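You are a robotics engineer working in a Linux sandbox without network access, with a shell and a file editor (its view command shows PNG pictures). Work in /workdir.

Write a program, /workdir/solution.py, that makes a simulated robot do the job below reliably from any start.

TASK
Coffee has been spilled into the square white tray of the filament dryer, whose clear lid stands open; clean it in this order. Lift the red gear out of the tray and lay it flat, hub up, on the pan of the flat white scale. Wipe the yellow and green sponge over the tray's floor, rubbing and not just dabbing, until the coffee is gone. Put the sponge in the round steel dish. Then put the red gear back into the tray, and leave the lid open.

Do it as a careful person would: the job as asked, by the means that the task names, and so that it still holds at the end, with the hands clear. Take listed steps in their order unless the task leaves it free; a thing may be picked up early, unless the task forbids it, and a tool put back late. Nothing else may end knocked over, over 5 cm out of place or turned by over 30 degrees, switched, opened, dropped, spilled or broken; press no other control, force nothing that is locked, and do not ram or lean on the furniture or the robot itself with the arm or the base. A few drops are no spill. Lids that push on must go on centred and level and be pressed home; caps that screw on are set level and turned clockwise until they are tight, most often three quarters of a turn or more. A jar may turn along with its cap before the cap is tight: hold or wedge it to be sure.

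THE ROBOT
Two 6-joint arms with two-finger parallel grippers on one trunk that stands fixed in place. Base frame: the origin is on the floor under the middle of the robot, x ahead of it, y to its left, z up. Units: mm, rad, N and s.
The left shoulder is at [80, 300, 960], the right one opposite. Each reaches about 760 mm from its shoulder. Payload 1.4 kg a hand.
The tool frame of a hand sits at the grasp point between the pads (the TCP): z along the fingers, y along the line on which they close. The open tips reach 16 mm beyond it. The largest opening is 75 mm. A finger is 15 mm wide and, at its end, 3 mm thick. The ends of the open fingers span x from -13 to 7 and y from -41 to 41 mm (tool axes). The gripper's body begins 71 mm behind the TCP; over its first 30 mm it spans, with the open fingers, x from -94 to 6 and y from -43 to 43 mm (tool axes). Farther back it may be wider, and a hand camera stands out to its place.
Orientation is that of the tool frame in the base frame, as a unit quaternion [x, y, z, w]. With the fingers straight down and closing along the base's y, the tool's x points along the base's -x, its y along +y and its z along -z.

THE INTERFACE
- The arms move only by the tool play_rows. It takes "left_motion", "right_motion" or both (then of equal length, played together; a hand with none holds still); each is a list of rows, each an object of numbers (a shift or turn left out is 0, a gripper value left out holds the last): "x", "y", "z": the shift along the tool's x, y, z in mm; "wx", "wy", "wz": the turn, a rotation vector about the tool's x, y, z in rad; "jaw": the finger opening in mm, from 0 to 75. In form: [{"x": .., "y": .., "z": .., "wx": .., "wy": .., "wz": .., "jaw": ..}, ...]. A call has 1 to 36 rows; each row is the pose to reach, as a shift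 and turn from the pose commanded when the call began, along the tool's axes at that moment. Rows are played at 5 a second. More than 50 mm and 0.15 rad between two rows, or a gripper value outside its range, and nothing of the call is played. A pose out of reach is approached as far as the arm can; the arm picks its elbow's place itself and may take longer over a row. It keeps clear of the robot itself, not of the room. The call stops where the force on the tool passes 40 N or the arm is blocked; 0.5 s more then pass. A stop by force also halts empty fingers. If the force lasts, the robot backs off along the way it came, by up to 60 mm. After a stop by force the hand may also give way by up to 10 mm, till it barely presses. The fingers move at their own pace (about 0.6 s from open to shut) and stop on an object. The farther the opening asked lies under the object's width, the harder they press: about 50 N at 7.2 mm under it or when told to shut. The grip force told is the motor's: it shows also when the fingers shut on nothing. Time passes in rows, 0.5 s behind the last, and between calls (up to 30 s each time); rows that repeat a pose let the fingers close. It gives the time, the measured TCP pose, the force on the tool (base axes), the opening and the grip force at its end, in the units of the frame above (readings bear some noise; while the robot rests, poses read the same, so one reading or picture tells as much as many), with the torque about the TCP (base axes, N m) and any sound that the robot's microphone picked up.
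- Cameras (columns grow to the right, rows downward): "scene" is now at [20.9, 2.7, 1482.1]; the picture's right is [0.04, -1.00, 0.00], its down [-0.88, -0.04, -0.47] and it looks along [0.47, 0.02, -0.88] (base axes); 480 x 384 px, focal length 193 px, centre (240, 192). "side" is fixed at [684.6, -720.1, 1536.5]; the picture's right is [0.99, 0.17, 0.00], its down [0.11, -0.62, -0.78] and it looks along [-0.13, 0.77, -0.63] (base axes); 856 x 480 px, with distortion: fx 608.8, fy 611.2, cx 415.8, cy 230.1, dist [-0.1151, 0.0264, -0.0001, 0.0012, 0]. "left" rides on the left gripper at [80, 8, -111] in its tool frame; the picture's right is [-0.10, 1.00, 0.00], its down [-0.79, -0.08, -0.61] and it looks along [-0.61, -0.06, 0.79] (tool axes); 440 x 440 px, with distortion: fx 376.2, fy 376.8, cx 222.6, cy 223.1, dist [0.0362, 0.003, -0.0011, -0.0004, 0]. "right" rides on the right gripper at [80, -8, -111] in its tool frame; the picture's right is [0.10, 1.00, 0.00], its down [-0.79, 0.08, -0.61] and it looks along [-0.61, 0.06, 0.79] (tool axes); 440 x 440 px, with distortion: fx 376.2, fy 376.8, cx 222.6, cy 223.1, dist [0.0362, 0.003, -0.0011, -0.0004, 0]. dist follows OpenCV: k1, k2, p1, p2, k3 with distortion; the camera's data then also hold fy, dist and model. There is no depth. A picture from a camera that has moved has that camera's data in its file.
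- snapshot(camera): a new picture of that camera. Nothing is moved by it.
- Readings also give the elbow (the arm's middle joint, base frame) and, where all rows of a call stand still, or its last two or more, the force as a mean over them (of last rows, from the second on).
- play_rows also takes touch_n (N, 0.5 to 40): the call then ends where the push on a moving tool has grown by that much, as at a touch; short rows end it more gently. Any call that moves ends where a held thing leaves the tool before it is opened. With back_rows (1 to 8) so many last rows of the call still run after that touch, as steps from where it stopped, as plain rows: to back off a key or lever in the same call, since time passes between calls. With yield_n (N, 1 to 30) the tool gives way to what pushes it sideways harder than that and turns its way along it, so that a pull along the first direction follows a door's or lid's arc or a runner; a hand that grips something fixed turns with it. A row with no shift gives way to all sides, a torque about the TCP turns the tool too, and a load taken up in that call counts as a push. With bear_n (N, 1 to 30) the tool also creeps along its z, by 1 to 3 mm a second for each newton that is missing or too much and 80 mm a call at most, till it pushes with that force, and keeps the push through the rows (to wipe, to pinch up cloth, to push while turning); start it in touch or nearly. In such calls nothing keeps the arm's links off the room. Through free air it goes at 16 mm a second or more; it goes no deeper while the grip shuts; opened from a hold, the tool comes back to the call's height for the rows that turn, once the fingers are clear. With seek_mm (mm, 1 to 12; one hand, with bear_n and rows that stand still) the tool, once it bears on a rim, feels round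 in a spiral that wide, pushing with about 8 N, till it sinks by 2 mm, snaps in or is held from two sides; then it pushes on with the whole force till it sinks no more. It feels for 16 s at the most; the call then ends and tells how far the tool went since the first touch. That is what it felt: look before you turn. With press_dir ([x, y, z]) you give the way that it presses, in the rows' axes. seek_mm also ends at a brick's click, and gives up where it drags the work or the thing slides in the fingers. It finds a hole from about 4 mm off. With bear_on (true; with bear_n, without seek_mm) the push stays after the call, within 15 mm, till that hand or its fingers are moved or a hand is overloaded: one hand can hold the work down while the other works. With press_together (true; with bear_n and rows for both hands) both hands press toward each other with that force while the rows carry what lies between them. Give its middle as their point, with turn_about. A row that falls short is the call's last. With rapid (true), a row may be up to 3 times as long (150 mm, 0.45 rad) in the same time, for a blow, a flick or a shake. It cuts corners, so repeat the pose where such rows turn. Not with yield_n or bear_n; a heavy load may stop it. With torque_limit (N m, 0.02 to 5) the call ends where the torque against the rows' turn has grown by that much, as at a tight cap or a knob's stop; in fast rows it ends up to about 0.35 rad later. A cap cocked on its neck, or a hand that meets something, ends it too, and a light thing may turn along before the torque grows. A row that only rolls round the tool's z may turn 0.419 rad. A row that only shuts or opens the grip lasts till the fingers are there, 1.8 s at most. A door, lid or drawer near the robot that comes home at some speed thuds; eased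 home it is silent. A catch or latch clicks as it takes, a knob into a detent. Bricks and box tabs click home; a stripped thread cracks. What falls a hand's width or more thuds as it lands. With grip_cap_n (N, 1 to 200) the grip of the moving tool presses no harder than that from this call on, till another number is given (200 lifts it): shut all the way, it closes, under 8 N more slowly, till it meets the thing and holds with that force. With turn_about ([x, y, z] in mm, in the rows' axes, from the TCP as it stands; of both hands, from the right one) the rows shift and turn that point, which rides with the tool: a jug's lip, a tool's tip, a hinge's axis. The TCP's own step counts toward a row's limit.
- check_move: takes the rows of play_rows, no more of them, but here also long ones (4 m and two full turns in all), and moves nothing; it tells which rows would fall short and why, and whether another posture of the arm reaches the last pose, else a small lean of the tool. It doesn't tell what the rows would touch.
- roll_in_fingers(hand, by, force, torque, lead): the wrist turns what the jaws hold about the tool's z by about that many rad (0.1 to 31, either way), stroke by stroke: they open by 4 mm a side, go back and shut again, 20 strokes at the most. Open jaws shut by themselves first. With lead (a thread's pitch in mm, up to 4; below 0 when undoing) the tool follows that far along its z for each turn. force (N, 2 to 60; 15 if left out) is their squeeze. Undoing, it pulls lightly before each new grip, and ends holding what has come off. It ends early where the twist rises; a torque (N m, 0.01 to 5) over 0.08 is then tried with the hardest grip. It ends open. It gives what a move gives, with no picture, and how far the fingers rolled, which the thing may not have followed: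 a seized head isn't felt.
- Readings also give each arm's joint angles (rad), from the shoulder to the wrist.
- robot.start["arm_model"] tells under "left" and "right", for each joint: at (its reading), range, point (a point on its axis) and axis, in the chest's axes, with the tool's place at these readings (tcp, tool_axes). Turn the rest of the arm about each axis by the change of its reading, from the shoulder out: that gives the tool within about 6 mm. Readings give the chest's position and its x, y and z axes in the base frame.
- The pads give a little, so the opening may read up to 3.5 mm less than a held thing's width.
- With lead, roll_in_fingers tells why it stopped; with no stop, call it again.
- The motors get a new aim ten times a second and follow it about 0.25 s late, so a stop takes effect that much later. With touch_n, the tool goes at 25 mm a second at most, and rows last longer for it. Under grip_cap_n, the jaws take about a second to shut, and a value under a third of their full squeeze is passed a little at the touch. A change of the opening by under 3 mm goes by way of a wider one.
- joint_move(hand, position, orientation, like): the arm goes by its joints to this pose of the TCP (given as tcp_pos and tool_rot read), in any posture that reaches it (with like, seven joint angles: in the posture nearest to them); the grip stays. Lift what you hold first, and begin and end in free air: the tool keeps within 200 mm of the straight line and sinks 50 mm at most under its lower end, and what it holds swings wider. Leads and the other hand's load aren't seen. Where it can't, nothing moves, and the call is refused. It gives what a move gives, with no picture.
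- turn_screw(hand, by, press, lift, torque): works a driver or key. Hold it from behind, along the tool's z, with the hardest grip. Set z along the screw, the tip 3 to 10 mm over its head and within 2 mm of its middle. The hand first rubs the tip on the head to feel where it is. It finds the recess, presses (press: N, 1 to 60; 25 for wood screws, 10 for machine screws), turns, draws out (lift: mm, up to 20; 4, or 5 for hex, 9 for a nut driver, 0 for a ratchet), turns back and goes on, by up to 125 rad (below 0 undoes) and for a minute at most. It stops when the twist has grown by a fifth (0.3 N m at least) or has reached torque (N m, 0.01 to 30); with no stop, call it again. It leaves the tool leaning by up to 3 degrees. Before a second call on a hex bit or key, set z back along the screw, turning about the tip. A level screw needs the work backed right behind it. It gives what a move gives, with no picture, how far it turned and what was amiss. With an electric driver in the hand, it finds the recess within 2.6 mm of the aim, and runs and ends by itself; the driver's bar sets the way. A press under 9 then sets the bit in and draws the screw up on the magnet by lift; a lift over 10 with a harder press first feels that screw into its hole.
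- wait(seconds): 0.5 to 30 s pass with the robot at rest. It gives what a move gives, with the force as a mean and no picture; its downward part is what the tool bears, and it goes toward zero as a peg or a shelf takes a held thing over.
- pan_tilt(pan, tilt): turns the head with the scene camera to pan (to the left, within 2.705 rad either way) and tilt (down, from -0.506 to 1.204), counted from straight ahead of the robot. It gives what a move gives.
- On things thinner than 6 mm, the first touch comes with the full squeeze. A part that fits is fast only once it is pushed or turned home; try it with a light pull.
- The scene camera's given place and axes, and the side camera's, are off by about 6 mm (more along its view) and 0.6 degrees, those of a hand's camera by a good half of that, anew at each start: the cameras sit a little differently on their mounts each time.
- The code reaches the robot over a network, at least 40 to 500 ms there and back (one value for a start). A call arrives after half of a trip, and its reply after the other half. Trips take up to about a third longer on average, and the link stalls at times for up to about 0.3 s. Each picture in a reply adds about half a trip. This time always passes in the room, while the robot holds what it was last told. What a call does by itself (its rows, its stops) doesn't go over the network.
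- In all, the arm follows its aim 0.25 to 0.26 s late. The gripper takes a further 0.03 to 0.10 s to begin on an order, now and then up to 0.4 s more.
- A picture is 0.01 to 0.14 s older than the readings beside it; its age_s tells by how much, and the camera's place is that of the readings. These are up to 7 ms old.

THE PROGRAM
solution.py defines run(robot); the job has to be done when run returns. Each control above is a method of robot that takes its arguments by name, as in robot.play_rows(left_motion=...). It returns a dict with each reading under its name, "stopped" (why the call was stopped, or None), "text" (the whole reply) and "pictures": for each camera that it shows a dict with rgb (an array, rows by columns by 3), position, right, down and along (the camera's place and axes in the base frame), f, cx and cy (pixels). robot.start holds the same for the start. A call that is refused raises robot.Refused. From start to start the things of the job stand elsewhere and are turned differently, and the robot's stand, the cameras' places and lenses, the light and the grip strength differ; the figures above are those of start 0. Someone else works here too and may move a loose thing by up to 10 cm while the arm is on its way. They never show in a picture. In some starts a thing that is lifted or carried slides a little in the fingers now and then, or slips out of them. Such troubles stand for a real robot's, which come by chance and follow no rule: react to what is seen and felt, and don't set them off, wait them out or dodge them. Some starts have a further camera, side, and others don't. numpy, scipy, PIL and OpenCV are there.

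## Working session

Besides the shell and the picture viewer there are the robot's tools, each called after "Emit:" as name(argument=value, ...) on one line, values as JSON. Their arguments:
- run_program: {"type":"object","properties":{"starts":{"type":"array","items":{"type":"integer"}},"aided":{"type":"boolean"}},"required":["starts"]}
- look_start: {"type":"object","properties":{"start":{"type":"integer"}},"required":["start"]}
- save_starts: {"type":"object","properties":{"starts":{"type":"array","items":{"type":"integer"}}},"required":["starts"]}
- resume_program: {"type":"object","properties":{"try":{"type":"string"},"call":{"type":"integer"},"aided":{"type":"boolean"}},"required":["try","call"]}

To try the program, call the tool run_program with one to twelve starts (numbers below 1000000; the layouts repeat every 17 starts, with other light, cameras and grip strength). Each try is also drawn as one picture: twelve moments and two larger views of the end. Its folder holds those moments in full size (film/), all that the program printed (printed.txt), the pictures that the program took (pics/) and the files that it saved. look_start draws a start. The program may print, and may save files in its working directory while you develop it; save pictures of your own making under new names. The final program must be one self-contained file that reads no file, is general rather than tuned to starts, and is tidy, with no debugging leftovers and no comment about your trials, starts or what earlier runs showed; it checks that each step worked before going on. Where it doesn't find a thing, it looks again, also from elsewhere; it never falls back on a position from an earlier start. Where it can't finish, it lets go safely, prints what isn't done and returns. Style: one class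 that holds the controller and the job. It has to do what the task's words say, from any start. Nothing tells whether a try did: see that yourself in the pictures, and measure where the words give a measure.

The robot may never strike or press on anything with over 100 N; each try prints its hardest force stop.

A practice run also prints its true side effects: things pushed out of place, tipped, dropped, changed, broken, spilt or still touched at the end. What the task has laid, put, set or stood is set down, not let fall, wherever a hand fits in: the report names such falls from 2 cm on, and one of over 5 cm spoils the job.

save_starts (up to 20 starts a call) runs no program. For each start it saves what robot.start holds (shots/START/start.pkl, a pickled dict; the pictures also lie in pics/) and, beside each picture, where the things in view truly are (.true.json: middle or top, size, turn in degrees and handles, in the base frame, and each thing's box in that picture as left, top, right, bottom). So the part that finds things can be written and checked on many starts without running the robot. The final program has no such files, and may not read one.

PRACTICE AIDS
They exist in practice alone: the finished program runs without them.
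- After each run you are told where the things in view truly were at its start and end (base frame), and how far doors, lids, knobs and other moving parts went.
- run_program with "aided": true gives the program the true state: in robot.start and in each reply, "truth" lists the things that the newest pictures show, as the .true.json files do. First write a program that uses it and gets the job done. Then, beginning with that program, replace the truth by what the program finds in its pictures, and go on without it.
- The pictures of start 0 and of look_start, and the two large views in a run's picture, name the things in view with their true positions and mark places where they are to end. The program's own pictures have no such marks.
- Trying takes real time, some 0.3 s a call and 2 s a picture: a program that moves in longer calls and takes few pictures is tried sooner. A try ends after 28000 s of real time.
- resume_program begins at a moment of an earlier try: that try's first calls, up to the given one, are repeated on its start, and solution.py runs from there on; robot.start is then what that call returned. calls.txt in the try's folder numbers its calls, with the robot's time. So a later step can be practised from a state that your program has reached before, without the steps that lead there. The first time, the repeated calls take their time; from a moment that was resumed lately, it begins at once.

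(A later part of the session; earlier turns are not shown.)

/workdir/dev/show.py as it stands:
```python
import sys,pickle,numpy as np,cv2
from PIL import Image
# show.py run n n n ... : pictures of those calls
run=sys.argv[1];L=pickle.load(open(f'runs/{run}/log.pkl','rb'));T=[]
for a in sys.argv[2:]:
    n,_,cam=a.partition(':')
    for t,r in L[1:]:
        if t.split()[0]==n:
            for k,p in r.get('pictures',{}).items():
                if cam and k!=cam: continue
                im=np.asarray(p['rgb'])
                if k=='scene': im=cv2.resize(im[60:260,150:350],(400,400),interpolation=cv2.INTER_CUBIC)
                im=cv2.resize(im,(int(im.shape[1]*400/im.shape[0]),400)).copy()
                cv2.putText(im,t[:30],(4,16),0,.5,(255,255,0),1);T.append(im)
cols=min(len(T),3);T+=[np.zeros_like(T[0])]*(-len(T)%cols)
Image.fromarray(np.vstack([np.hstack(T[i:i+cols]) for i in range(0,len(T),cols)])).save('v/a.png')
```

```bash
cd /workdir; cat src/debug.py; cut -c1-190 runs/020_start30021/log.txt | head -70
```

```text
import pickle as _pickle, traceback as _tb, sys as _sys
class Debug(TrayCleaner):
    def __init__(self, robot):
        self.lines = []; self.log = [('start', robot.start)]; self.n = 0; self.truth = {}
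        super().__init__(robot)
    def note(self, *a):
        self.lines.append(' '.join(np.array2string(np.asarray(x), precision=1, suppress_small=True, separator=',').replace(' ', '') if isinstance(x, (np.ndarray, list, tuple)) else ('%.2f' % x if isinstance(x, (float, np.floating)) else str(x)) for x in a))
    def call(self, name, **k):
        r = super().call(name, **k); self.n += 1
        f = _sys._getframe(1); st = []
        while f and f.f_code.co_name not in ('run', 'job'):
            if f.f_code.co_name not in st and f.f_code.co_name not in ('call', 'send', 'handle', 'play', 'move', 'look', 'f', '<lambda>', 'overview'): st.append(f.f_code.co_name)
            f = f.f_back
        self.where = '<'.join(st[:2])
        self.log.append((f'{self.n} {self.where}', {a: b for a, b in r.items() if a != 'text' or r.get('stopped') or 'bear_n' in k}))
        for t in r.get('truth') or []: self.truth[t['name']] = t
        if name == 'snapshot': self.note(self.n, 'snap', k['camera'], self.where)
        return r
    def play(self, hand, place, axes, **k):
        path = [(place, axes)]
        p0 = self.pose(hand)[0]
        ok = super().play(hand, place, axes, **k); p, R = self.pose(hand); r = self.state
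        self.note(self.n, '%.1fs' % r['time_s'], hand[0], self.where, 'to', path[-1][0].round(), 'd', np.linalg.norm(path[-1][0] - p0).round(), 'err', p - path[-1][0], np.degrees(np.linalg.norm(turn_of(R @ path[-1][1].T))).round(1), 'F', r[hand + '_ft_force'], 'jaw', r[hand + '_opening'], r[hand + '_grip_force'], 'bend', self.joints(hand, p, R)[2], (r['stopped'] or '')[:75])
        return ok
    def set_down(self, hand, *a):
        self.look(hand); ok = super().set_down(hand, *a); self.look(hand); self.look('scene'); self.note('    set_down', ok, 'rest', self.pose(hand)[0][2] - a[0][2]); return ok
    def save(self):
        open('log.txt', 'w').write('\n'.join(self.lines) + '\n')
        _pickle.dump(self.log, open('log.pkl', 'wb'))
        _pickle.dump({k: v for k, v in self.__dict__.items() if k not in ('robot', 'state', 'log', 'lines')}, open('state.pkl', 'wb'))
def _wrap(name, show):
    base = getattr(TrayCleaner, name)
    def f(self, *a, **k):
        r = base(self, *a, **k); self.note('   ', name, *show(self, r, a)); return r
    setattr(Debug, name, f)
_wrap('fit_tray', lambda s, r, a: [r[0]])
_wrap('calibrate_mount', lambda s, r, a: [s.mount[a[0].camera]])
_wrap('register', lambda s, r, a: [s.offset[a[0]], np.degrees(turn_of(s.twist[a[0]]))])
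_wrap('measure', lambda s, r, a: [None] if r is None else [r[1], np.degrees(turn_of(r[0])), r[2], 'tool', (r[1] - s.pose(a[0].camera)[0]) @ s.pose(a[0].camera)[1]])
_wrap('grip', lambda s, r, a: [s.n, a[1], r, s.state[a[0] + '_grip_force'], s.pose(a[0])[0], (s.state['stopped'] or '')[:75]])
_wrap('find', lambda s, r, a: [a[0], *(r if isinstance(r, tuple) else [r])])
_wrap('coffee', lambda s, r, a: [len(r), *([r.min(0)[:2], r.max(0)[:2]] if len(r) else [])])
_wrap('spot_pan', lambda s, r, a: r or [r])
_wrap('spot_dish', lambda s, r, a: [r])
_wrap('best_pose', lambda s, r, a: [None] if r is None else [r[0], r[1], 'head', bearing(r[2][:, 1]) - 90, 'tilt', np.degrees(np.arccos(-r[2][2, 2])), 'gap', s.clearance(r[1], r[2], a[2]), 'bend', s.ease(a[0], r[1], r[2]), *r[3:]])
def run(robot):
    c = Debug(robot)
    try:
        if 'experiment' in globals(): experiment(c)
        else: c.job()
    except Exception:
        print(_tb.format_exc()[-900:])
    finally: c.save()
    grip 1 75.00 75.00 0.00 [399.8,301.7,885.3] 
2 snap left survey
    calibrate_mount [3.9,2.4,-4.5]
3 3.9s l park<survey to [290.,320.,960.] d 134.00 err [-1.,0.9,1.5] 0.50 F [3.6,-0.3,1.3] jaw 75.00 0.10 bend 1.65 
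4 snap left survey
    calibrate_mount [4.2,2.4,-4.5]
    grip 5 75.00 75.10 0.00 [396.9,-299.5,884.5] 
6 snap right survey
    calibrate_mount [-0.2,-3.1,4.5]
7 7.9s r park<survey to [320.,-340.,950.] d 109.00 err [0.3,1.1,0.9] 0.40 F [3.2,0.,-0.1] jaw 75.10 0.10 bend 1.55 
8 snap right survey
    calibrate_mount [-0.1,-2.8,4.]
11 snap scene find<survey
    find tray [610.8,32.6,809.] -45.00
12 snap scene find<survey
    spot_pan [435.8,147.1,778.] 44.00
    find scale [435.8,147.1,778.] 44.00
13 snap scene find<survey
    spot_dish [712.8,-235.9,772.]
    find dish [712.8,-235.9,772.]
14 snap scene find<nearest
    find gear [608.5,94.7,809.]
15 snap scene find<nearest
    find sponge [537.3,-161.2,760.]
16 16.8s l register<survey to [553.,120.,944.] d 332.00 err [0.4,1.7,-3.] 0.20 F [-9.2,3.2,-3.2] jaw 75.00 0.00 bend 0.57 
17 snap left register<survey
    calibrate_mount [3.7,1.7,-5.]
    fit_tray 0.72
    register [7.,7.5,-9.7] [1.6,3.6,-2.2]
18 23.6s l park<survey to [297.,327.,950.] d 330.00 err [-0.6,-1.9,1.3] 0.20 F [2.5,-1.9,1.3] jaw 75.00 0.00 bend 1.70 
19 snap scene on_pan<put_gear
    spot_pan [435.5,147.4,778.] 45.00
20 snap scene find<nearest
    find gear [608.5,94.7,809.]
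    best_pose 32.30 [605.3,97.9,835.2] head -45.00 tilt 32.00 gap 22.47 bend 0.85
21 28.2s l take_gear<put_gear to [601.,102.,890.] d 383.00 err [1.5,-1.,-1.4] 0.10 F [-3.1,1.7,0.7] jaw 36.00 0.10 bend 0.72 
22 snap left take_gear<put_gear
    measure [652.,34.8,812.5] [0.1,0.1,0.] 1.00 tool [-28.5,-12.1,107.9]
    grip 23 36.00 36.00 0.00 [602.8,100.7,888.8] 
24 32.6s l park<let_go to [297.,327.,950.] d 386.00 err [-1.2,2.1,4.] 0.30 F [3.4,-0.4,1.1] jaw 36.00 0.20 bend 1.69 
25 snap scene on_pan<put_gear
    spot_pan [435.8,147.1,778.] 44.00
26 snap scene find<nearest
    find gear [652.4,31.4,809.]
    best_pose 64.95 [648.2,34.6,834.3] head -45.00 tilt 40.66 gap 20.04 bend 0.63
27 37.8s l take_gear<put_gear to [645.,38.,890.] d 459.00 err [-1.8,0.6,-7.5] 0.70 F [-10.5,5.8,-1.] jaw 36.00 0.10 bend 0.53 
28 snap left take_gear<put_gear
    measure [650.2,33.2,817.9] [-0.3,0.1,-0.] 1.00 tool [34.,-8.,55.5]
29 39.6s l take_gear<put_gear to [646.,36.,865.] d 18.00 err [0.4,0.2,-2.4] 0.80 F [6.1,-1.7,1.6] jaw 36.00 0.10 bend 0.55 
30 snap left take_gear<put_gear
    measure [650.3,32.6,817.5] [-0.5,0.3,0.] 1.00 tool [24.,-6.3,38.3]
31 41.2s l take_gear<put_gear to [646.,36.,852.] d 11.00 err [0.6,-0.5,3.7] 0.40 F [7.1,-2.,-0.2] jaw 36.00 0.10 bend 0.59 
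32 snap left take_gear<put_gear
    measure [650.2,32.4,818.4] [-0.5,0.2,-0.] 1.00 tool [20.1,-4.7,31.1]
33 43.0s l take_gear<put_gear to [646.,36.,842.] d 14.00 err [1.8,-0.4,5.] 0.40 F [12.,-4.9,0.9] jaw 36.00 0.00 bend 0.63 
34 snap left take_gear<put_gear
    measure [652.2,32.7,817.8] [-0.5,-0.3,-0.] 0.94 tool [15.,-2.9,25.1]
35 44.6s l take_gear<put_gear to [648.,36.,841.] d 6.00 err [4.1,-1.5,7.3] 0.90 F [-6.1,2.,-0.1] jaw 36.00 0.00 bend 0.60 
36 snap left take_gear<put_gear
    measure [652.,33.7,816.7] [-1.1,0.2,0.] 1.00 tool [20.1,-5.2,24.]
37 46.3s l take_gear<put_gear to [648.,37.,849.] d 5.00 err [0.1,1.2,-2.2] 0.50 F [3.5,-1.4,-1.5] jaw 36.00 0.10 bend 0.60 
38 snap left take_gear<put_gear
    measure [653.,34.3,817.7] [-0.4,-0.,0.] 0.96 tool [13.5,-3.2,26.4]
39 47.9s l take_gear<put_gear to [649.,38.,841.] d 6.00 err [1.4,-1.4,7.4] 0.40 F [4.8,-1.4,1.1] jaw 36.00 0.00 bend 0.60 
40 snap left take_gear<put_gear
    measure [651.9,34.6,817.6] [-0.7,0.4,-0.] 1.00 tool [18.1,-4.1,24.8]
41 49.7s l take_gear<put_gear to [648.,38.,841.] d 8.00 err [2.6,-0.7,5.7] 0.40 F [7.7,-4.2,0.6] jaw 36.00 0.00 bend 0.62 
    grip 42 36.00 36.00 0.00 [650.3,37.2,846.6] 
43 52.7s l rise<park to [650.,37.,890.] d 44.00 err [3.6,-0.3,17.5] 1.40 F [11.1,-5.2,1.8] jaw 36.00 0.10 bend 0.45 
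44 54.1s l rise<park to [650.,37.,890.] d 18.00 err [-4.,1.3,-22.7] 1.50 F [3.,-0.6,-1.1] jaw 36.00 0.00 bend 0.56 
```

```bash
cd /workdir; cut -c1-170 runs/020_start30021/log.txt | sed -n 71,190p; python dev/show.py 020_start30021 22 28 30 34 36 40; ls runs/020_start30021; cat runs/020_start30021/printed.txt
```

```text
45 55.7s l rise<park to [646.,38.,890.] d 23.00 err [-1.3,-0.4,-8.2] 0.30 F [-0.2,-0.7,-2.3] jaw 36.00 0.20 bend 0.54 
46 57.1s l rise<park to [646.,38.,890.] d 8.00 err [0.8,-0.6,0.6] 0.50 F [-4.1,1.8,-0.3] jaw 36.00 0.10 bend 0.52 
47 60.5s l park<let_go to [297.,327.,950.] d 458.00 err [-2.3,-1.3,-0.5] 0.40 F [2.9,-1.7,0.6] jaw 36.00 0.00 bend 1.72 
48 snap scene on_pan<put_gear
    spot_pan [435.8,147.1,778.] 44.00
49 snap scene find<nearest
    find gear [652.7,30.9,809.]
    best_pose 65.35 [648.6,34.1,834.3] head -45.00 tilt 40.66 gap 19.78 bend 0.63
50 65.7s l take_gear<put_gear to [646.,38.,890.] d 458.00 err [-1.7,1.7,-10.1] 1.20 F [-12.9,7.,-3.5] jaw 36.00 0.20 bend 0.51 
51 67.2s l take_gear<put_gear to [646.,38.,890.] d 10.00 err [4.4,-2.6,12.9] 1.20 F [6.1,-3.3,1.9] jaw 36.00 0.00 bend 0.44 
52 68.6s l take_gear<put_gear to [646.,38.,890.] d 14.00 err [-1.6,1.1,-5.8] 0.40 F [13.9,-6.3,1.1] jaw 36.00 0.10 bend 0.54 
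53 snap left take_gear<put_gear
    measure [652.3,34.4,819.5] [-0.4,0.1,-0.] 1.00 tool [34.3,-6.5,55.7]
54 70.4s l take_gear<put_gear to [648.,38.,867.] d 18.00 err [-2.2,1.6,-5.5] 1.10 F [-2.4,1.3,1.4] jaw 36.00 0.10 bend 0.56 
55 71.8s l take_gear<put_gear to [648.,38.,867.] d 6.00 err [0.1,-0.4,2.5] 0.20 F [0.9,-0.4,-1.2] jaw 36.00 0.10 bend 0.54 
56 snap left take_gear<put_gear
    measure [651.9,33.8,819.] [-0.8,0.3,0.] 1.00 tool [28.,-6.8,41.7]
57 74.0s l take_gear<put_gear to [648.,37.,853.] d 16.00 err [0.5,-1.1,2.5] 0.20 F [4.,-0.7,-0.2] jaw 36.00 0.00 bend 0.58 
58 snap left take_gear<put_gear
    measure [651.6,32.2,818.2] [-0.6,0.2,-0.] 1.00 tool [20.,-5.6,31.7]
59 75.8s l take_gear<put_gear to [647.,35.,841.] d 14.00 err [2.3,-1.7,3.3] 0.60 F [-5.9,3.3,1.9] jaw 36.00 0.10 bend 0.61 
60 snap left take_gear<put_gear
    measure [652.8,30.9,816.2] [-0.4,-0.4,0.] 0.89 tool [15.2,-3.8,24.2]
61 77.4s l take_gear<put_gear to [649.,34.,840.] d 5.00 err [2.6,-1.3,5.] 0.80 F [-8.6,4.1,1.5] jaw 36.00 0.00 bend 0.61 
62 snap left take_gear<put_gear
    measure [654.2,30.4,815.9] [-0.2,-0.6,0.] 0.83 tool [15.5,-3.8,24.]
63 79.0s l take_gear<put_gear to [650.,34.,839.] d 5.00 err [3.9,0.3,6.1] 0.90 F [-5.1,1.7,1.1] jaw 36.00 0.00 bend 0.58 
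64 snap left take_gear<put_gear
    measure [656.9,31.4,816.3] [-0.1,-0.,-0.] 0.92 tool [15.9,-3.9,24.3]
65 80.6s l take_gear<put_gear to [653.,35.,840.] d 6.00 err [2.6,-1.3,5.5] 0.90 F [-8.9,3.3,0.4] jaw 36.00 0.00 bend 0.56 
66 snap left take_gear<put_gear
    measure [658.,31.,816.3] [-0.2,-0.,0.] 0.85 tool [15.9,-3.9,24.]
67 82.2s l take_gear<put_gear to [654.,34.,840.] d 6.00 err [2.3,-2.5,5.6] 0.90 F [-9.8,4.1,0.2] jaw 36.00 0.00 bend 0.54 
    grip 68 36.00 36.00 0.00 [656.2,31.6,845.3] 
69 85.2s l rise<park to [656.,32.,890.] d 45.00 err [0.7,0.2,-0.5] 0.20 F [1.,-0.7,-2.5] jaw 36.00 0.10 bend 0.52 
70 88.6s l park<let_go to [297.,327.,950.] d 470.00 err [-1.,-0.4,1.4] 0.30 F [3.3,-0.4,-0.3] jaw 36.00 0.00 bend 1.70 
71 snap scene on_pan<put_gear
    spot_pan [435.5,147.4,778.] 45.00
72 snap scene find<nearest
    find gear [660.2,27.5,809.]
    best_pose 71.93 [656.,30.9,834.1] head -45.00 tilt 42.62 gap 13.53 bend 0.62
73 93.7s l take_gear<put_gear to [653.,35.,890.] d 466.00 err [-0.9,0.9,-6.4] 0.60 F [-9.6,4.8,-0.5] jaw 36.00 0.20 bend 0.52 
74 snap left take_gear<put_gear
    measure [657.8,28.3,818.5] [-0.3,0.,-0.] 1.00 tool [36.1,-10.1,54.4]
75 95.5s l take_gear<put_gear to [653.,32.,866.] d 19.00 err [0.9,-0.,1.3] 0.60 F [-3.1,1.9,0.5] jaw 36.00 0.10 bend 0.52 
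76 snap left take_gear<put_gear
    measure [658.,28.,817.6] [-0.5,-0.1,-0.1] 1.00 tool [28.6,-6.7,40.]
77 97.3s l take_gear<put_gear to [654.,31.,852.] d 15.00 err [-0.8,1.1,-1.2] 0.70 F [6.9,-2.2,-0.8] jaw 36.00 0.00 bend 0.59 
78 snap left take_gear<put_gear
    measure [658.6,27.7,818.4] [-0.5,0.1,0.] 1.00 tool [15.4,-3.9,28.8]
79 99.1s l take_gear<put_gear to [654.,31.,842.] d 9.00 err [1.2,-0.9,3.7] 0.30 F [-7.8,4.3,1.7] jaw 36.00 0.10 bend 0.59 
80 snap left take_gear<put_gear
    measure [659.,27.7,816.6] [-0.9,0.2,-0.] 0.92 tool [15.9,-3.3,24.]
81 100.7s l take_gear<put_gear to [655.,31.,840.] d 6.00 err [3.3,0.9,9.4] 0.40 F [-10.2,5.4,-0.7] jaw 36.00 0.00 bend 0.59 
82 snap left take_gear<put_gear
    measure [659.7,28.9,817.3] [-0.4,0.1,0.] 0.88 tool [18.6,-5.4,25.3]
83 102.5s l take_gear<put_gear to [655.,32.,840.] d 9.00 err [2.6,-3.1,6.7] 0.70 F [9.2,-3.8,0.6] jaw 36.00 0.10 bend 0.59 
84 snap left take_gear<put_gear
    measure [660.1,27.5,818.7] [-1.8,0.3,0.] 0.85 tool [17.1,-3.9,22.6]
85 104.1s l take_gear<put_gear to [656.,31.,842.] d 6.00 err [4.,-0.1,11.8] 1.00 F [-11.,3.3,-0.2] jaw 36.00 0.00 bend 0.57 
86 snap left take_gear<put_gear
    measure [660.1,30.,816.9] [-0.4,0.2,-0.] 1.00 tool [24.2,-5.5,26.9]
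87 105.9s l take_gear<put_gear to [656.,33.,849.] d 7.00 err [3.,-0.7,6.4] 0.50 F [4.5,-1.9,-0.2] jaw 36.00 0.10 bend 0.56 
88 107.3s l take_gear<put_gear to [656.,33.,849.] d 7.00 err [-0.9,-1.7,-2.] 0.20 F [7.7,-2.8,-1.1] jaw 36.00 0.10 bend 0.60 
    grip 89 36.00 36.00 0.00 [654.8,31.8,847.1] 
90 110.3s l rise<park to [655.,32.,890.] d 43.00 err [-0.3,-0.2,0.2] 0.20 F [-1.7,2.3,-2.1] jaw 36.00 0.10 bend 0.52 
91 113.7s l park<let_go to [297.,327.,950.] d 468.00 err [-1.4,1.3,2.2] 0.30 F [3.1,-1.,1.2] jaw 36.00 0.10 bend 1.70 
92 snap scene on_pan<put_gear
    spot_pan [435.8,147.1,778.] 44.00
93 snap scene find<nearest
    find gear [660.5,25.5,809.]
    best_pose 72.72 [656.2,28.9,834.1] head -45.00 tilt 42.62 gap 13.45 bend 0.60
94 118.8s l take_gear<put_gear to [653.,33.,890.] d 469.00 err [0.4,-0.5,-5.5] 0.40 F [-10.6,5.9,-2.1] jaw 36.00 0.10 bend 0.52 
95 snap left take_gear<put_gear
    measure [659.4,27.,818.1] [-0.6,-0.,-0.] 1.00 tool [38.9,-9.,54.]
96 120.6s l take_gear<put_gear to [655.,30.,865.] d 20.00 err [-0.3,-0.,-0.4] 0.40 F [-1.9,0.3,0.8] jaw 36.00 0.10 bend 0.53 
97 snap left take_gear<put_gear
    measure [659.5,26.8,817.7] [-0.6,0.,-0.] 1.00 tool [26.8,-5.7,38.8]
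98 122.2s l take_gear<put_gear to [655.,30.,852.] d 13.00 err [-0.6,2.5,-5.3] 0.80 F [-1.4,1.4,0.7] jaw 36.00 0.00 bend 0.57 
99 123.6s l take_gear<put_gear to [655.,30.,852.] d 6.00 err [1.6,-0.8,7.6] 0.30 F [-4.6,2.6,-0.3] jaw 36.00 0.10 bend 0.54 
100 125.0s l take_gear<put_gear to [655.,30.,852.] d 8.00 err [1.8,0.2,2.7] 0.10 F [6.4,-3.,-0.2] jaw 36.00 0.10 bend 0.56 
101 snap left take_gear<put_gear
    measure [661.1,28.1,818.5] [-0.6,0.1,0.] 1.00 tool [20.5,-3.8,29.6]
102 126.8s l take_gear<put_gear to [657.,31.,842.] d 13.00 err [4.8,-3.1,4.1] 1.70 F [5.4,-2.2,2.1] jaw 36.00 0.00 bend 0.59 
103 snap left take_gear<put_gear
    measure [666.,26.5,817.] [-0.1,0.,-0.] 0.72 tool [16.6,-2.6,23.8]
104 128.4s l take_gear<put_gear to [662.,30.,840.] d 6.00 err [2.3,-2.5,5.6] 1.20 F [-9.1,3.9,0.9] jaw 36.00 0.10 bend 0.53 
105 snap left take_gear<put_gear
    measure [668.,25.1,817.1] [-1.2,0.2,0.] 0.79 tool [16.2,-2.8,23.8]
106 130.0s l take_gear<put_gear to [664.,29.,840.] d 6.00 err [2.8,-1.8,5.8] 1.20 F [-8.6,4.3,1.5] jaw 36.00 0.00 bend 0.49 
107 snap left take_gear<put_gear
    measure [670.6,24.8,816.9] [-0.1,-0.1,-0.] 0.76 tool [16.7,-2.8,24.1]
108 131.6s l take_gear<put_gear to [666.,28.,840.] d 6.00 err [2.3,-1.9,5.8] 1.20 F [-8.5,4.,1.1] jaw 36.00 0.10 bend 0.46 
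109 snap left take_gear<put_gear
    measure [672.1,24.8,817.] [-0.,0.1,-0.] 0.76 tool [17.,-3.,23.3]
110 133.2s l take_gear<put_gear to [668.,28.,840.] d 6.00 err [3.2,-3.5,6.] 1.30 F [-7.2,3.,-0.7] jaw 36.00 0.10 bend 0.42 
    grip 111 36.00 36.00 0.10 [670.9,24.6,845.9] 
112 136.2s l rise<park to [671.,25.,890.] d 44.00 err [-0.7,-0.7,-4.7] 0.60 F [6.2,-2.9,-1.1] jaw 36.00 0.00 bend 0.51 
113 139.6s l park<let_go to [297.,327.,950.] d 485.00 err [-0.5,-0.1,3.9] 0.50 F [2.7,0.5,0.7] jaw 36.00 0.10 bend 1.70 
114 snap scene on_pan<put_gear
    spot_pan [435.5,147.4,778.] 45.00
115 snap scene find<nearest
    find gear [674.2,20.6,809.]
    best_pose 84.91 [669.7,24.2,833.6] head -45.00 tilt 46.54 gap 8.12 bend 0.60
116 144.9s l take_gear<put_gear to [667.,28.,890.] d 481.00 err [-1.7,0.,-6.4] 0.40 F [-11.3,5.8,-2.] jaw 36.00 0.00 bend 0.55 
117 snap left take_gear<put_gear
    measure [671.,21.2,819.1] [-0.8,-0.4,-0.] 1.00 tool [40.4,-9.7,50.6]
118 146.7s l take_gear<put_gear to [667.,25.,866.] d 19.00 err [-0.5,0.7,0.6] 0.80 F [-4.7,2.3,1.5] jaw 36.00 0.00 bend 0.54 
119 snap left take_gear<put_gear
    measure [671.5,20.8,818.4] [-0.7,-0.3,0.] 1.00 tool [28.7,-6.,38.6]
120 148.3s l take_gear<put_gear to [667.,24.,852.] d 14.00 err [-0.5,-1.3,-2.6] 0.40 F [-6.8,2.7,0.3] jaw 36.00 0.10 bend 0.58 
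121 snap left take_gear<put_gear
    measure [671.,20.8,818.3] [-1.1,-0.1,-0.] 0.81 tool [18.8,-2.7,25.1]
122 150.1s l take_gear<put_gear to [667.,24.,841.] d 9.00 err [2.5,0.8,7.7] 0.10 F [6.2,-4.3,-0.2] jaw 36.00 0.10 bend 0.59 
123 snap left take_gear<put_gear
    measure [672.9,23.7,819.] [-0.3,-0.,0.] 0.93 tool [18.6,-2.4,23.2]
124 151.7s l take_gear<put_gear to [668.,27.,842.] d 7.00 err [3.,-2.3,14.1] 0.80 F [4.2,-3.2,1.4] jaw 36.00 0.00 bend 0.58 
125 snap left take_gear<put_gear
    measure [673.3,24.,818.7] [-0.5,-0.2,-0.] 0.96 tool [25.3,-4.7,26.6]
126 153.3s l take_gear<put_gear to [669.,28.,850.] d 6.00 err [3.4,-0.5,9.5] 0.80 F [13.6,-6.6,0.2] jaw 36.00 0.10 bend 0.56 
calls.txt
film
film.png
log.pkl
log.txt
pics
printed.txt
solution.py
state.pkl
Stopped: the left hand did not manage its step. Not done: lay the gear on the scale; wipe the tray clean; put the sponge in the dish; put the gear back into the tray; check the result.
```

View /workdir/v/a.png

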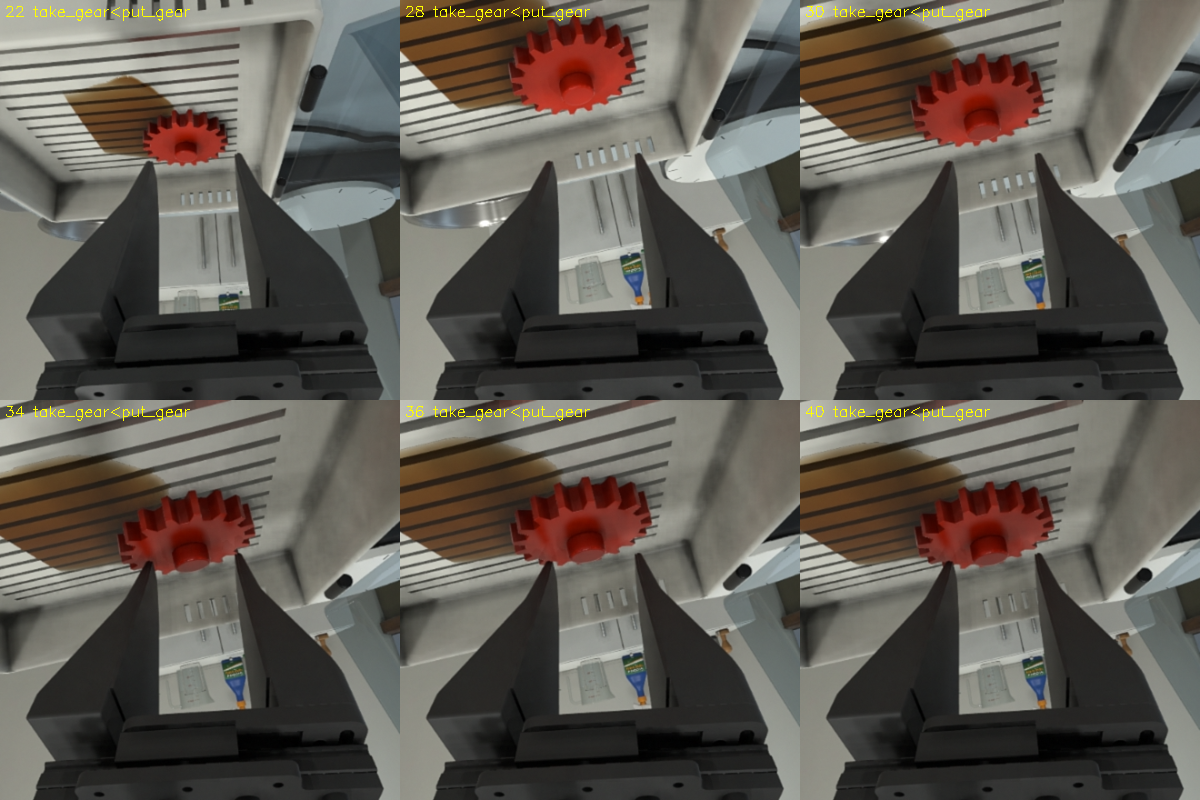

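```bash
cd /workdir; cut -c1-200 runs/020_start30028/log.txt | sed -n 14,150p
```

```text
12 snap scene find<survey
    find tray [637.9,75.7,809.] -43.00
13 snap scene find<survey
    spot_pan None
16 snap scene find<survey
    spot_pan [466.6,188.5,778.] 45.00
    find scale [466.6,188.5,778.] 45.00
19 snap scene find<survey
    spot_dish [808.9,-108.8,772.]
    find dish [808.9,-108.8,772.]
20 snap scene find<nearest
    find gear [640.2,138.1,809.]
21 snap scene find<nearest
    find sponge [649.4,-192.7,760.]
22 29.9s l register<survey to [581.,161.,944.] d 334.00 err [0.2,2.4,0.7] 0.50 F [-6.3,0.9,-0.8] jaw 75.10 0.00 bend 0.54 
23 snap left register<survey
    calibrate_mount [-1.1,1.6,0.5]
    fit_tray 0.72
    register [-3.1,3.7,5.4] [-0.9,-2.3,-1.2]
24 37.6s l park<survey to [287.,324.,965.] d 330.00 err [0.4,-0.3,1.6] 0.60 F [2.7,-0.3,0.1] jaw 75.10 0.00 bend 1.62 
25 snap scene on_pan<put_gear
    spot_pan None
26 snap scene find<nearest
    find gear [640.2,138.1,809.]
    best_pose 53.86 [636.,141.1,834.5] head -43.00 tilt 38.71 gap 19.78 bend 0.72
27 43.4s l take_gear<put_gear to [633.,145.,890.] d 396.00 err [-2.9,-0.3,-3.8] 1.00 F [-7.4,2.3,-0.8] jaw 36.10 0.10 bend 0.60 
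28 snap left take_gear<put_gear
    measure [635.4,135.7,810.2] [-0.3,0.3,0.] 0.51 tool [37.6,-12.4,66.1]
29 45.7s l take_gear<put_gear to [631.,139.,858.] d 29.00 err [2.2,-0.3,2.] 0.30 F [-0.3,0.3,2.1] jaw 36.10 0.00 bend 0.68 
30 snap left take_gear<put_gear
    measure [635.1,135.1,809.5] [-0.2,0.2,-0.] 0.43 tool [27.7,-8.5,41.2]
31 48.1s l take_gear<put_gear to [631.,138.,844.] d 16.00 err [1.5,-1.6,3.5] 0.30 F [0.1,1.,1.5] jaw 36.10 0.10 bend 0.73 
32 49.7s l take_gear<put_gear to [631.,138.,844.] d 4.00 err [-0.3,1.6,-3.1] 0.20 F [1.8,-1.,-0.9] jaw 36.10 0.00 bend 0.76 
33 snap left take_gear<put_gear
    measure None
34 52.0s l take_gear<put_gear to [631.,138.,833.] d 8.00 err [0.4,-1.4,4.3] 0.40 F [-2.1,1.4,2.6] jaw 36.10 0.20 bend 0.77 
35 snap left take_gear<put_gear
    measure None
    grip 36 0 15.30 31.70 [632.2,136.4,836.1] 
37 snap scene on_pan<lay_gear
    spot_pan None
38 58.6s l rise<carry to [632.,136.,894.] d 58.00 err [0.8,0.,2.6] 0.40 F [-1.2,0.3,-0.2] jaw 0.00 13.30 bend 0.56 stopped in row 6 (left hand): the held thing left the tool; the commanded p
39 60.2s l let_go<put_gear to [633.,136.,897.] d 0.00 err [0.,0.,0.1] 0.10 F [-0.2,0.6,0.] jaw 0.00 13.10 bend 0.56 
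    grip 40 36.00 36.10 0.10 [633.1,136.4,896.6] 
41 65.2s l park<let_go to [287.,324.,965.] d 400.00 err [0.2,1.1,1.2] 0.60 F [4.6,-0.3,2.1] jaw 36.10 0.10 bend 1.62 
42 snap scene on_pan<put_gear
    spot_pan None
43 snap scene find<nearest
    find gear [644.5,139.,809.]
    best_pose 56.54 [640.3,142.,834.5] head -43.00 tilt 38.71 gap 16.36 bend 0.67
44 70.7s l take_gear<put_gear to [637.,146.,890.] d 401.00 err [-0.1,0.,-2.8] 0.60 F [-5.7,1.1,-0.1] jaw 36.10 0.10 bend 0.53 
45 snap left take_gear<put_gear
    measure [639.7,135.6,810.1] [-0.1,0.3,0.] 0.58 tool [39.1,-16.3,65.7]
46 73.3s l take_gear<put_gear to [636.,139.,858.] d 31.00 err [1.6,-1.1,3.6] 0.70 F [-4.,0.7,0.4] jaw 36.10 0.00 bend 0.66 
47 snap left take_gear<put_gear
    measure [638.7,136.4,810.2] [-0.1,0.5,-0.] 0.53 tool [29.8,-7.2,40.9]
48 75.6s l take_gear<put_gear to [635.,139.,845.] d 17.00 err [-2.,0.5,-4.7] 0.30 F [-3.5,0.8,0.4] jaw 36.10 0.10 bend 0.73 
49 77.3s l take_gear<put_gear to [635.,139.,845.] d 5.00 err [0.5,0.6,-1.9] 0.60 F [-9.6,2.9,-0.2] jaw 36.10 0.00 bend 0.70 
50 snap left take_gear<put_gear
    measure None
51 79.7s l take_gear<put_gear to [635.,139.,834.] d 9.00 err [3.3,-1.3,3.9] 0.90 F [3.8,0.2,2.7] jaw 36.10 0.00 bend 0.72 
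52 snap left take_gear<put_gear
    measure None
53 81.8s l take_gear<put_gear to [635.,139.,843.] d 6.00 err [1.3,0.6,2.7] 0.60 F [3.1,-1.1,-1.4] jaw 36.10 0.00 bend 0.71 
54 snap left take_gear<put_gear
    measure [651.1,129.1,807.2] [0.2,0.2,-0.] 0.33 tool [8.9,-3.3,41.5]
55 84.1s l take_gear<put_gear to [647.,132.,840.] d 15.00 err [-1.8,-1.7,-1.3] 0.50 F [-6.1,1.8,-0.6] jaw 36.10 0.00 bend 0.55 
56 snap left take_gear<put_gear
    measure [651.3,125.8,807.] [0.1,0.2,-0.] 0.35 tool [13.,-3.3,29.5]
57 86.5s l take_gear<put_gear to [647.,129.,831.] d 8.00 err [3.3,-0.4,7.] 0.80 F [-1.4,1.1,2.4] jaw 36.10 0.00 bend 0.54 
58 snap left take_gear<put_gear
    measure [657.,122.7,806.2] [0.2,0.2,-0.] 0.40 tool [12.6,-4.3,29.6]
    grip 59 36.00 36.10 0.00 [650.5,128.3,837.5] 
60 90.5s l rise<park to [650.,128.,890.] d 53.00 err [1.2,-0.8,2.3] 0.20 F [3.7,-1.,-1.8] jaw 36.10 0.00 bend 0.51 
61 94.0s l park<let_go to [287.,324.,965.] d 421.00 err [-1.9,0.8,0.4] 0.20 F [2.,-0.5,-0.2] jaw 36.10 0.00 bend 1.63 
62 snap scene on_pan<put_gear
    spot_pan None
63 snap scene find<nearest
    find gear [652.2,134.8,809.]
    best_pose 62.88 [648.,137.8,834.5] head -43.00 tilt 38.71 gap 14.16 bend 0.57
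64 99.6s l take_gear<put_gear to [645.,142.,890.] d 411.00 err [-3.7,0.3,-3.1] 1.00 F [-6.7,1.9,-0.2] jaw 36.10 0.20 bend 0.51 
65 snap left take_gear<put_gear
    measure [647.8,132.6,810.7] [0.3,0.8,-0.] 0.72 tool [37.7,-13.2,66.3]
66 101.9s l take_gear<put_gear to [644.,136.,858.] d 30.00 err [0.2,0.6,-1.3] 0.80 F [-3.8,1.5,1.4] jaw 36.10 0.10 bend 0.51 
67 snap left take_gear<put_gear
    measure [646.4,133.,810.8] [-0.3,0.5,0.] 0.53 tool [24.4,-6.9,38.8]
68 104.1s l take_gear<put_gear to [642.,136.,845.] d 12.00 err [2.8,-0.2,3.5] 0.20 F [6.,-1.6,-0.1] jaw 36.10 0.00 bend 0.57 
69 105.7s l take_gear<put_gear to [642.,136.,845.] d 5.00 err [1.,-0.7,-0.2] 0.20 F [7.3,-0.9,-0.4] jaw 36.10 0.10 bend 0.59 
70 snap left take_gear<put_gear
    measure [646.4,132.7,810.6] [-0.1,0.3,-0.] 0.51 tool [17.8,-4.5,29.5]
71 108.0s l take_gear<put_gear to [642.,136.,834.] d 11.00 err [1.5,-0.4,6.2] 0.30 F [4.3,-1.,0.2] jaw 36.10 0.10 bend 0.62 
72 snap left take_gear<put_gear
    measure [656.7,124.1,806.7] [0.1,0.3,0.] 0.33 tool [7.2,-4.2,36.8]
73 110.3s l take_gear<put_gear to [653.,127.,839.] d 12.00 err [-1.3,1.4,-0.9] 0.70 F [-6.,2.,0.5] jaw 36.10 0.00 bend 0.52 
74 snap left take_gear<put_gear
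    measure [651.2,127.8,808.8] [0.1,0.1,-0.] 0.42 tool [17.8,-5.,23.]
75 112.5s l take_gear<put_gear to [647.,131.,841.] d 6.00 err [1.7,0.1,-2.1] 0.20 F [5.5,-2.2,-2.] jaw 36.10 0.20 bend 0.52 
76 snap left take_gear<put_gear
    measure [650.2,130.5,808.8] [0.5,0.1,-0.] 0.44 tool [17.5,-3.6,24.8]
77 114.7s l take_gear<put_gear to [646.,133.,841.] d 4.00 err [-0.2,-0.9,0.7] 0.20 F [7.3,-2.5,0.] jaw 36.10 0.10 bend 0.57 
78 snap left take_gear<put_gear
    measure [646.1,135.6,810.9] [0.3,0.2,0.] 0.53 tool [20.6,-2.,23.4]
79 116.9s l take_gear<put_gear to [642.,139.,843.] d 7.00 err [-0.5,-0.1,0.1] 0.20 F [7.4,-2.8,-0.2] jaw 36.10 0.10 bend 0.63 
    grip 80 36.00 36.10 0.00 [641.4,138.6,843.4] 
81 120.4s l rise<park to [641.,139.,890.] d 47.00 err [-0.6,-0.6,-3.1] 0.70 F [1.6,0.1,-2.7] jaw 36.10 0.00 bend 0.48 
82 123.8s l park<let_go to [287.,324.,965.] d 407.00 err [0.1,-0.4,5.2] 0.30 F [3.7,-1.3,0.7] jaw 36.10 0.00 bend 1.60 
83 snap scene on_pan<put_gear
    spot_pan None
84 snap scene find<nearest
    find gear [651.8,134.5,809.]
    best_pose 62.65 [647.7,137.4,834.5] head -43.00 tilt 38.71 gap 14.69 bend 0.57
85 129.5s l take_gear<put_gear to [645.,141.,890.] d 409.00 err [2.1,0.7,2.9] 0.40 F [-10.,2.6,-0.1] jaw 36.10 0.00 bend 0.44 
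86 snap left take_gear<put_gear
    measure [647.,132.,810.4] [-0.,0.2,-0.] 0.58 tool [45.1,-19.1,67.6]
87 132.0s l take_gear<put_gear to [643.,135.,858.] d 36.00 err [-0.5,1.1,-1.9] 0.10 F [0.1,0.7,1.7] jaw 36.10 0.00 bend 0.58 
88 snap left take_gear<put_gear
    measure [645.9,132.,810.2] [-0.2,0.6,-0.] 0.53 tool [23.5,-6.9,39.]
89 134.2s l take_gear<put_gear to [642.,135.,845.] d 11.00 err [-0.3,-0.7,-0.2] 0.20 F [0.8,0.7,1.4] jaw 36.10 0.10 bend 0.61 
90 snap left take_gear<put_gear
    measure [644.7,132.9,810.] [0.2,0.3,-0.] 0.51 tool [18.4,-3.5,29.2]
91 136.6s l take_gear<put_gear to [640.,136.,834.] d 11.00 err [1.8,0.3,4.9] 0.60 F [5.2,-2.5,0.2] jaw 36.10 0.10 bend 0.65 
92 snap left take_gear<put_gear
    measure None
    grip 93 0 15.30 33.50 [642.8,135.8,837.9] 
94 snap scene on_pan<lay_gear
    spot_pan None
95 142.5s l rise<carry to [643.,136.,895.] d 57.00 err [-1.6,1.4,-3.7] 0.80 F [-1.3,-0.1,-3.] jaw 15.20 32.70 bend 0.52 
96 144.8s l carry<lay_gear to [465.,191.,895.] d 185.00 err [51.6,-18.2,3.5] 0.20 F [-3.8,1.2,-0.4] jaw 0.00 34.20 bend 1.48 stopped in row 8 (left hand): the held thing left the tool; the commanded p
97 146.4s l let_go<put_gear to [516.,173.,899.] d 0.00 err [0.2,0.1,0.2] 0.00 F [-1.6,1.2,0.6] jaw 0.00 34.70 bend 1.48 
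    grip 98 36.00 36.00 0.00 [516.9,173.,899.1] 
99 151.2s l park<let_go to [287.,324.,965.] d 283.00 err [0.,0.,-0.4] 0.50 F [-0.4,-0.3,-1.2] jaw 36.00 0.00 bend 1.63 
100 snap scene on_pan<put_gear
    spot_pan None
101 snap scene find<nearest
    find gear [655.4,162.1,778.]
    best_pose None
    grip 102 36.00 36.00 0.10 [287.,323.7,964.9] 
```

```bash
cd /workdir; python dev/show.py 020_start30028 28 30 33 35 45 52 54 92 101; ls runs/020_start30028/film runs/020_start30028/pics | head -80; cat runs/020_start30028/calls.txt | sed -n 30,45p
```

```text
runs/020_start30028/film:
00_0s.png
01_16s.png
02_26s.png
03_38s.png
04_52s.png
05_65s.png
06_87s.png
07_95s.png
08_115s.png
09_125s.png
10_148s.png
11_156s.png

runs/020_start30028/pics:
000_left.json
000_left.png
000_right.json
000_right.png
000_scene.json
000_scene.png
000_side.json
000_side.png
002_left.json
002_left.png
004_left.json
004_left.png
007_right.json
007_right.png
011_right.json
011_right.png
014_scene.json
014_scene.png
015_scene.json
015_scene.png
018_scene.json
018_scene.png
021_scene.json
021_scene.png
022_scene.json
022_scene.png
023_scene.json
023_scene.png
025_left.json
025_left.png
028_scene.json
028_scene.png
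029_scene.json
029_scene.png
031_left.json
031_left.png
034_left.json
034_left.png
037_left.json
037_left.png
040_left.json
040_left.png
042_scene.json
042_scene.png
048_scene.json
048_scene.png
049_scene.json
049_scene.png
051_left.json
051_left.png
054_left.json
054_left.png
057_left.json
057_left.png
060_left.json
060_left.png
062_left.json
062_left.png
064_left.json
064_left.png
067_left.json
067_left.png
072_scene.json
072_scene.png
073_scene.json
30 46.0 s snapshot
31 48.1 s play_rows
32 49.7 s play_rows
33 50.0 s snapshot
34 52.0 s play_rows
35 52.3 s snapshot
36 54.7 s play_rows
37 55.0 s snapshot
38 58.6 s play_rows
39 60.2 s play_rows
40 61.9 s play_rows
41 65.2 s play_rows
42 65.5 s snapshot
43 66.5 s snapshot
44 70.7 s play_rows
45 71.0 s snapshot
```

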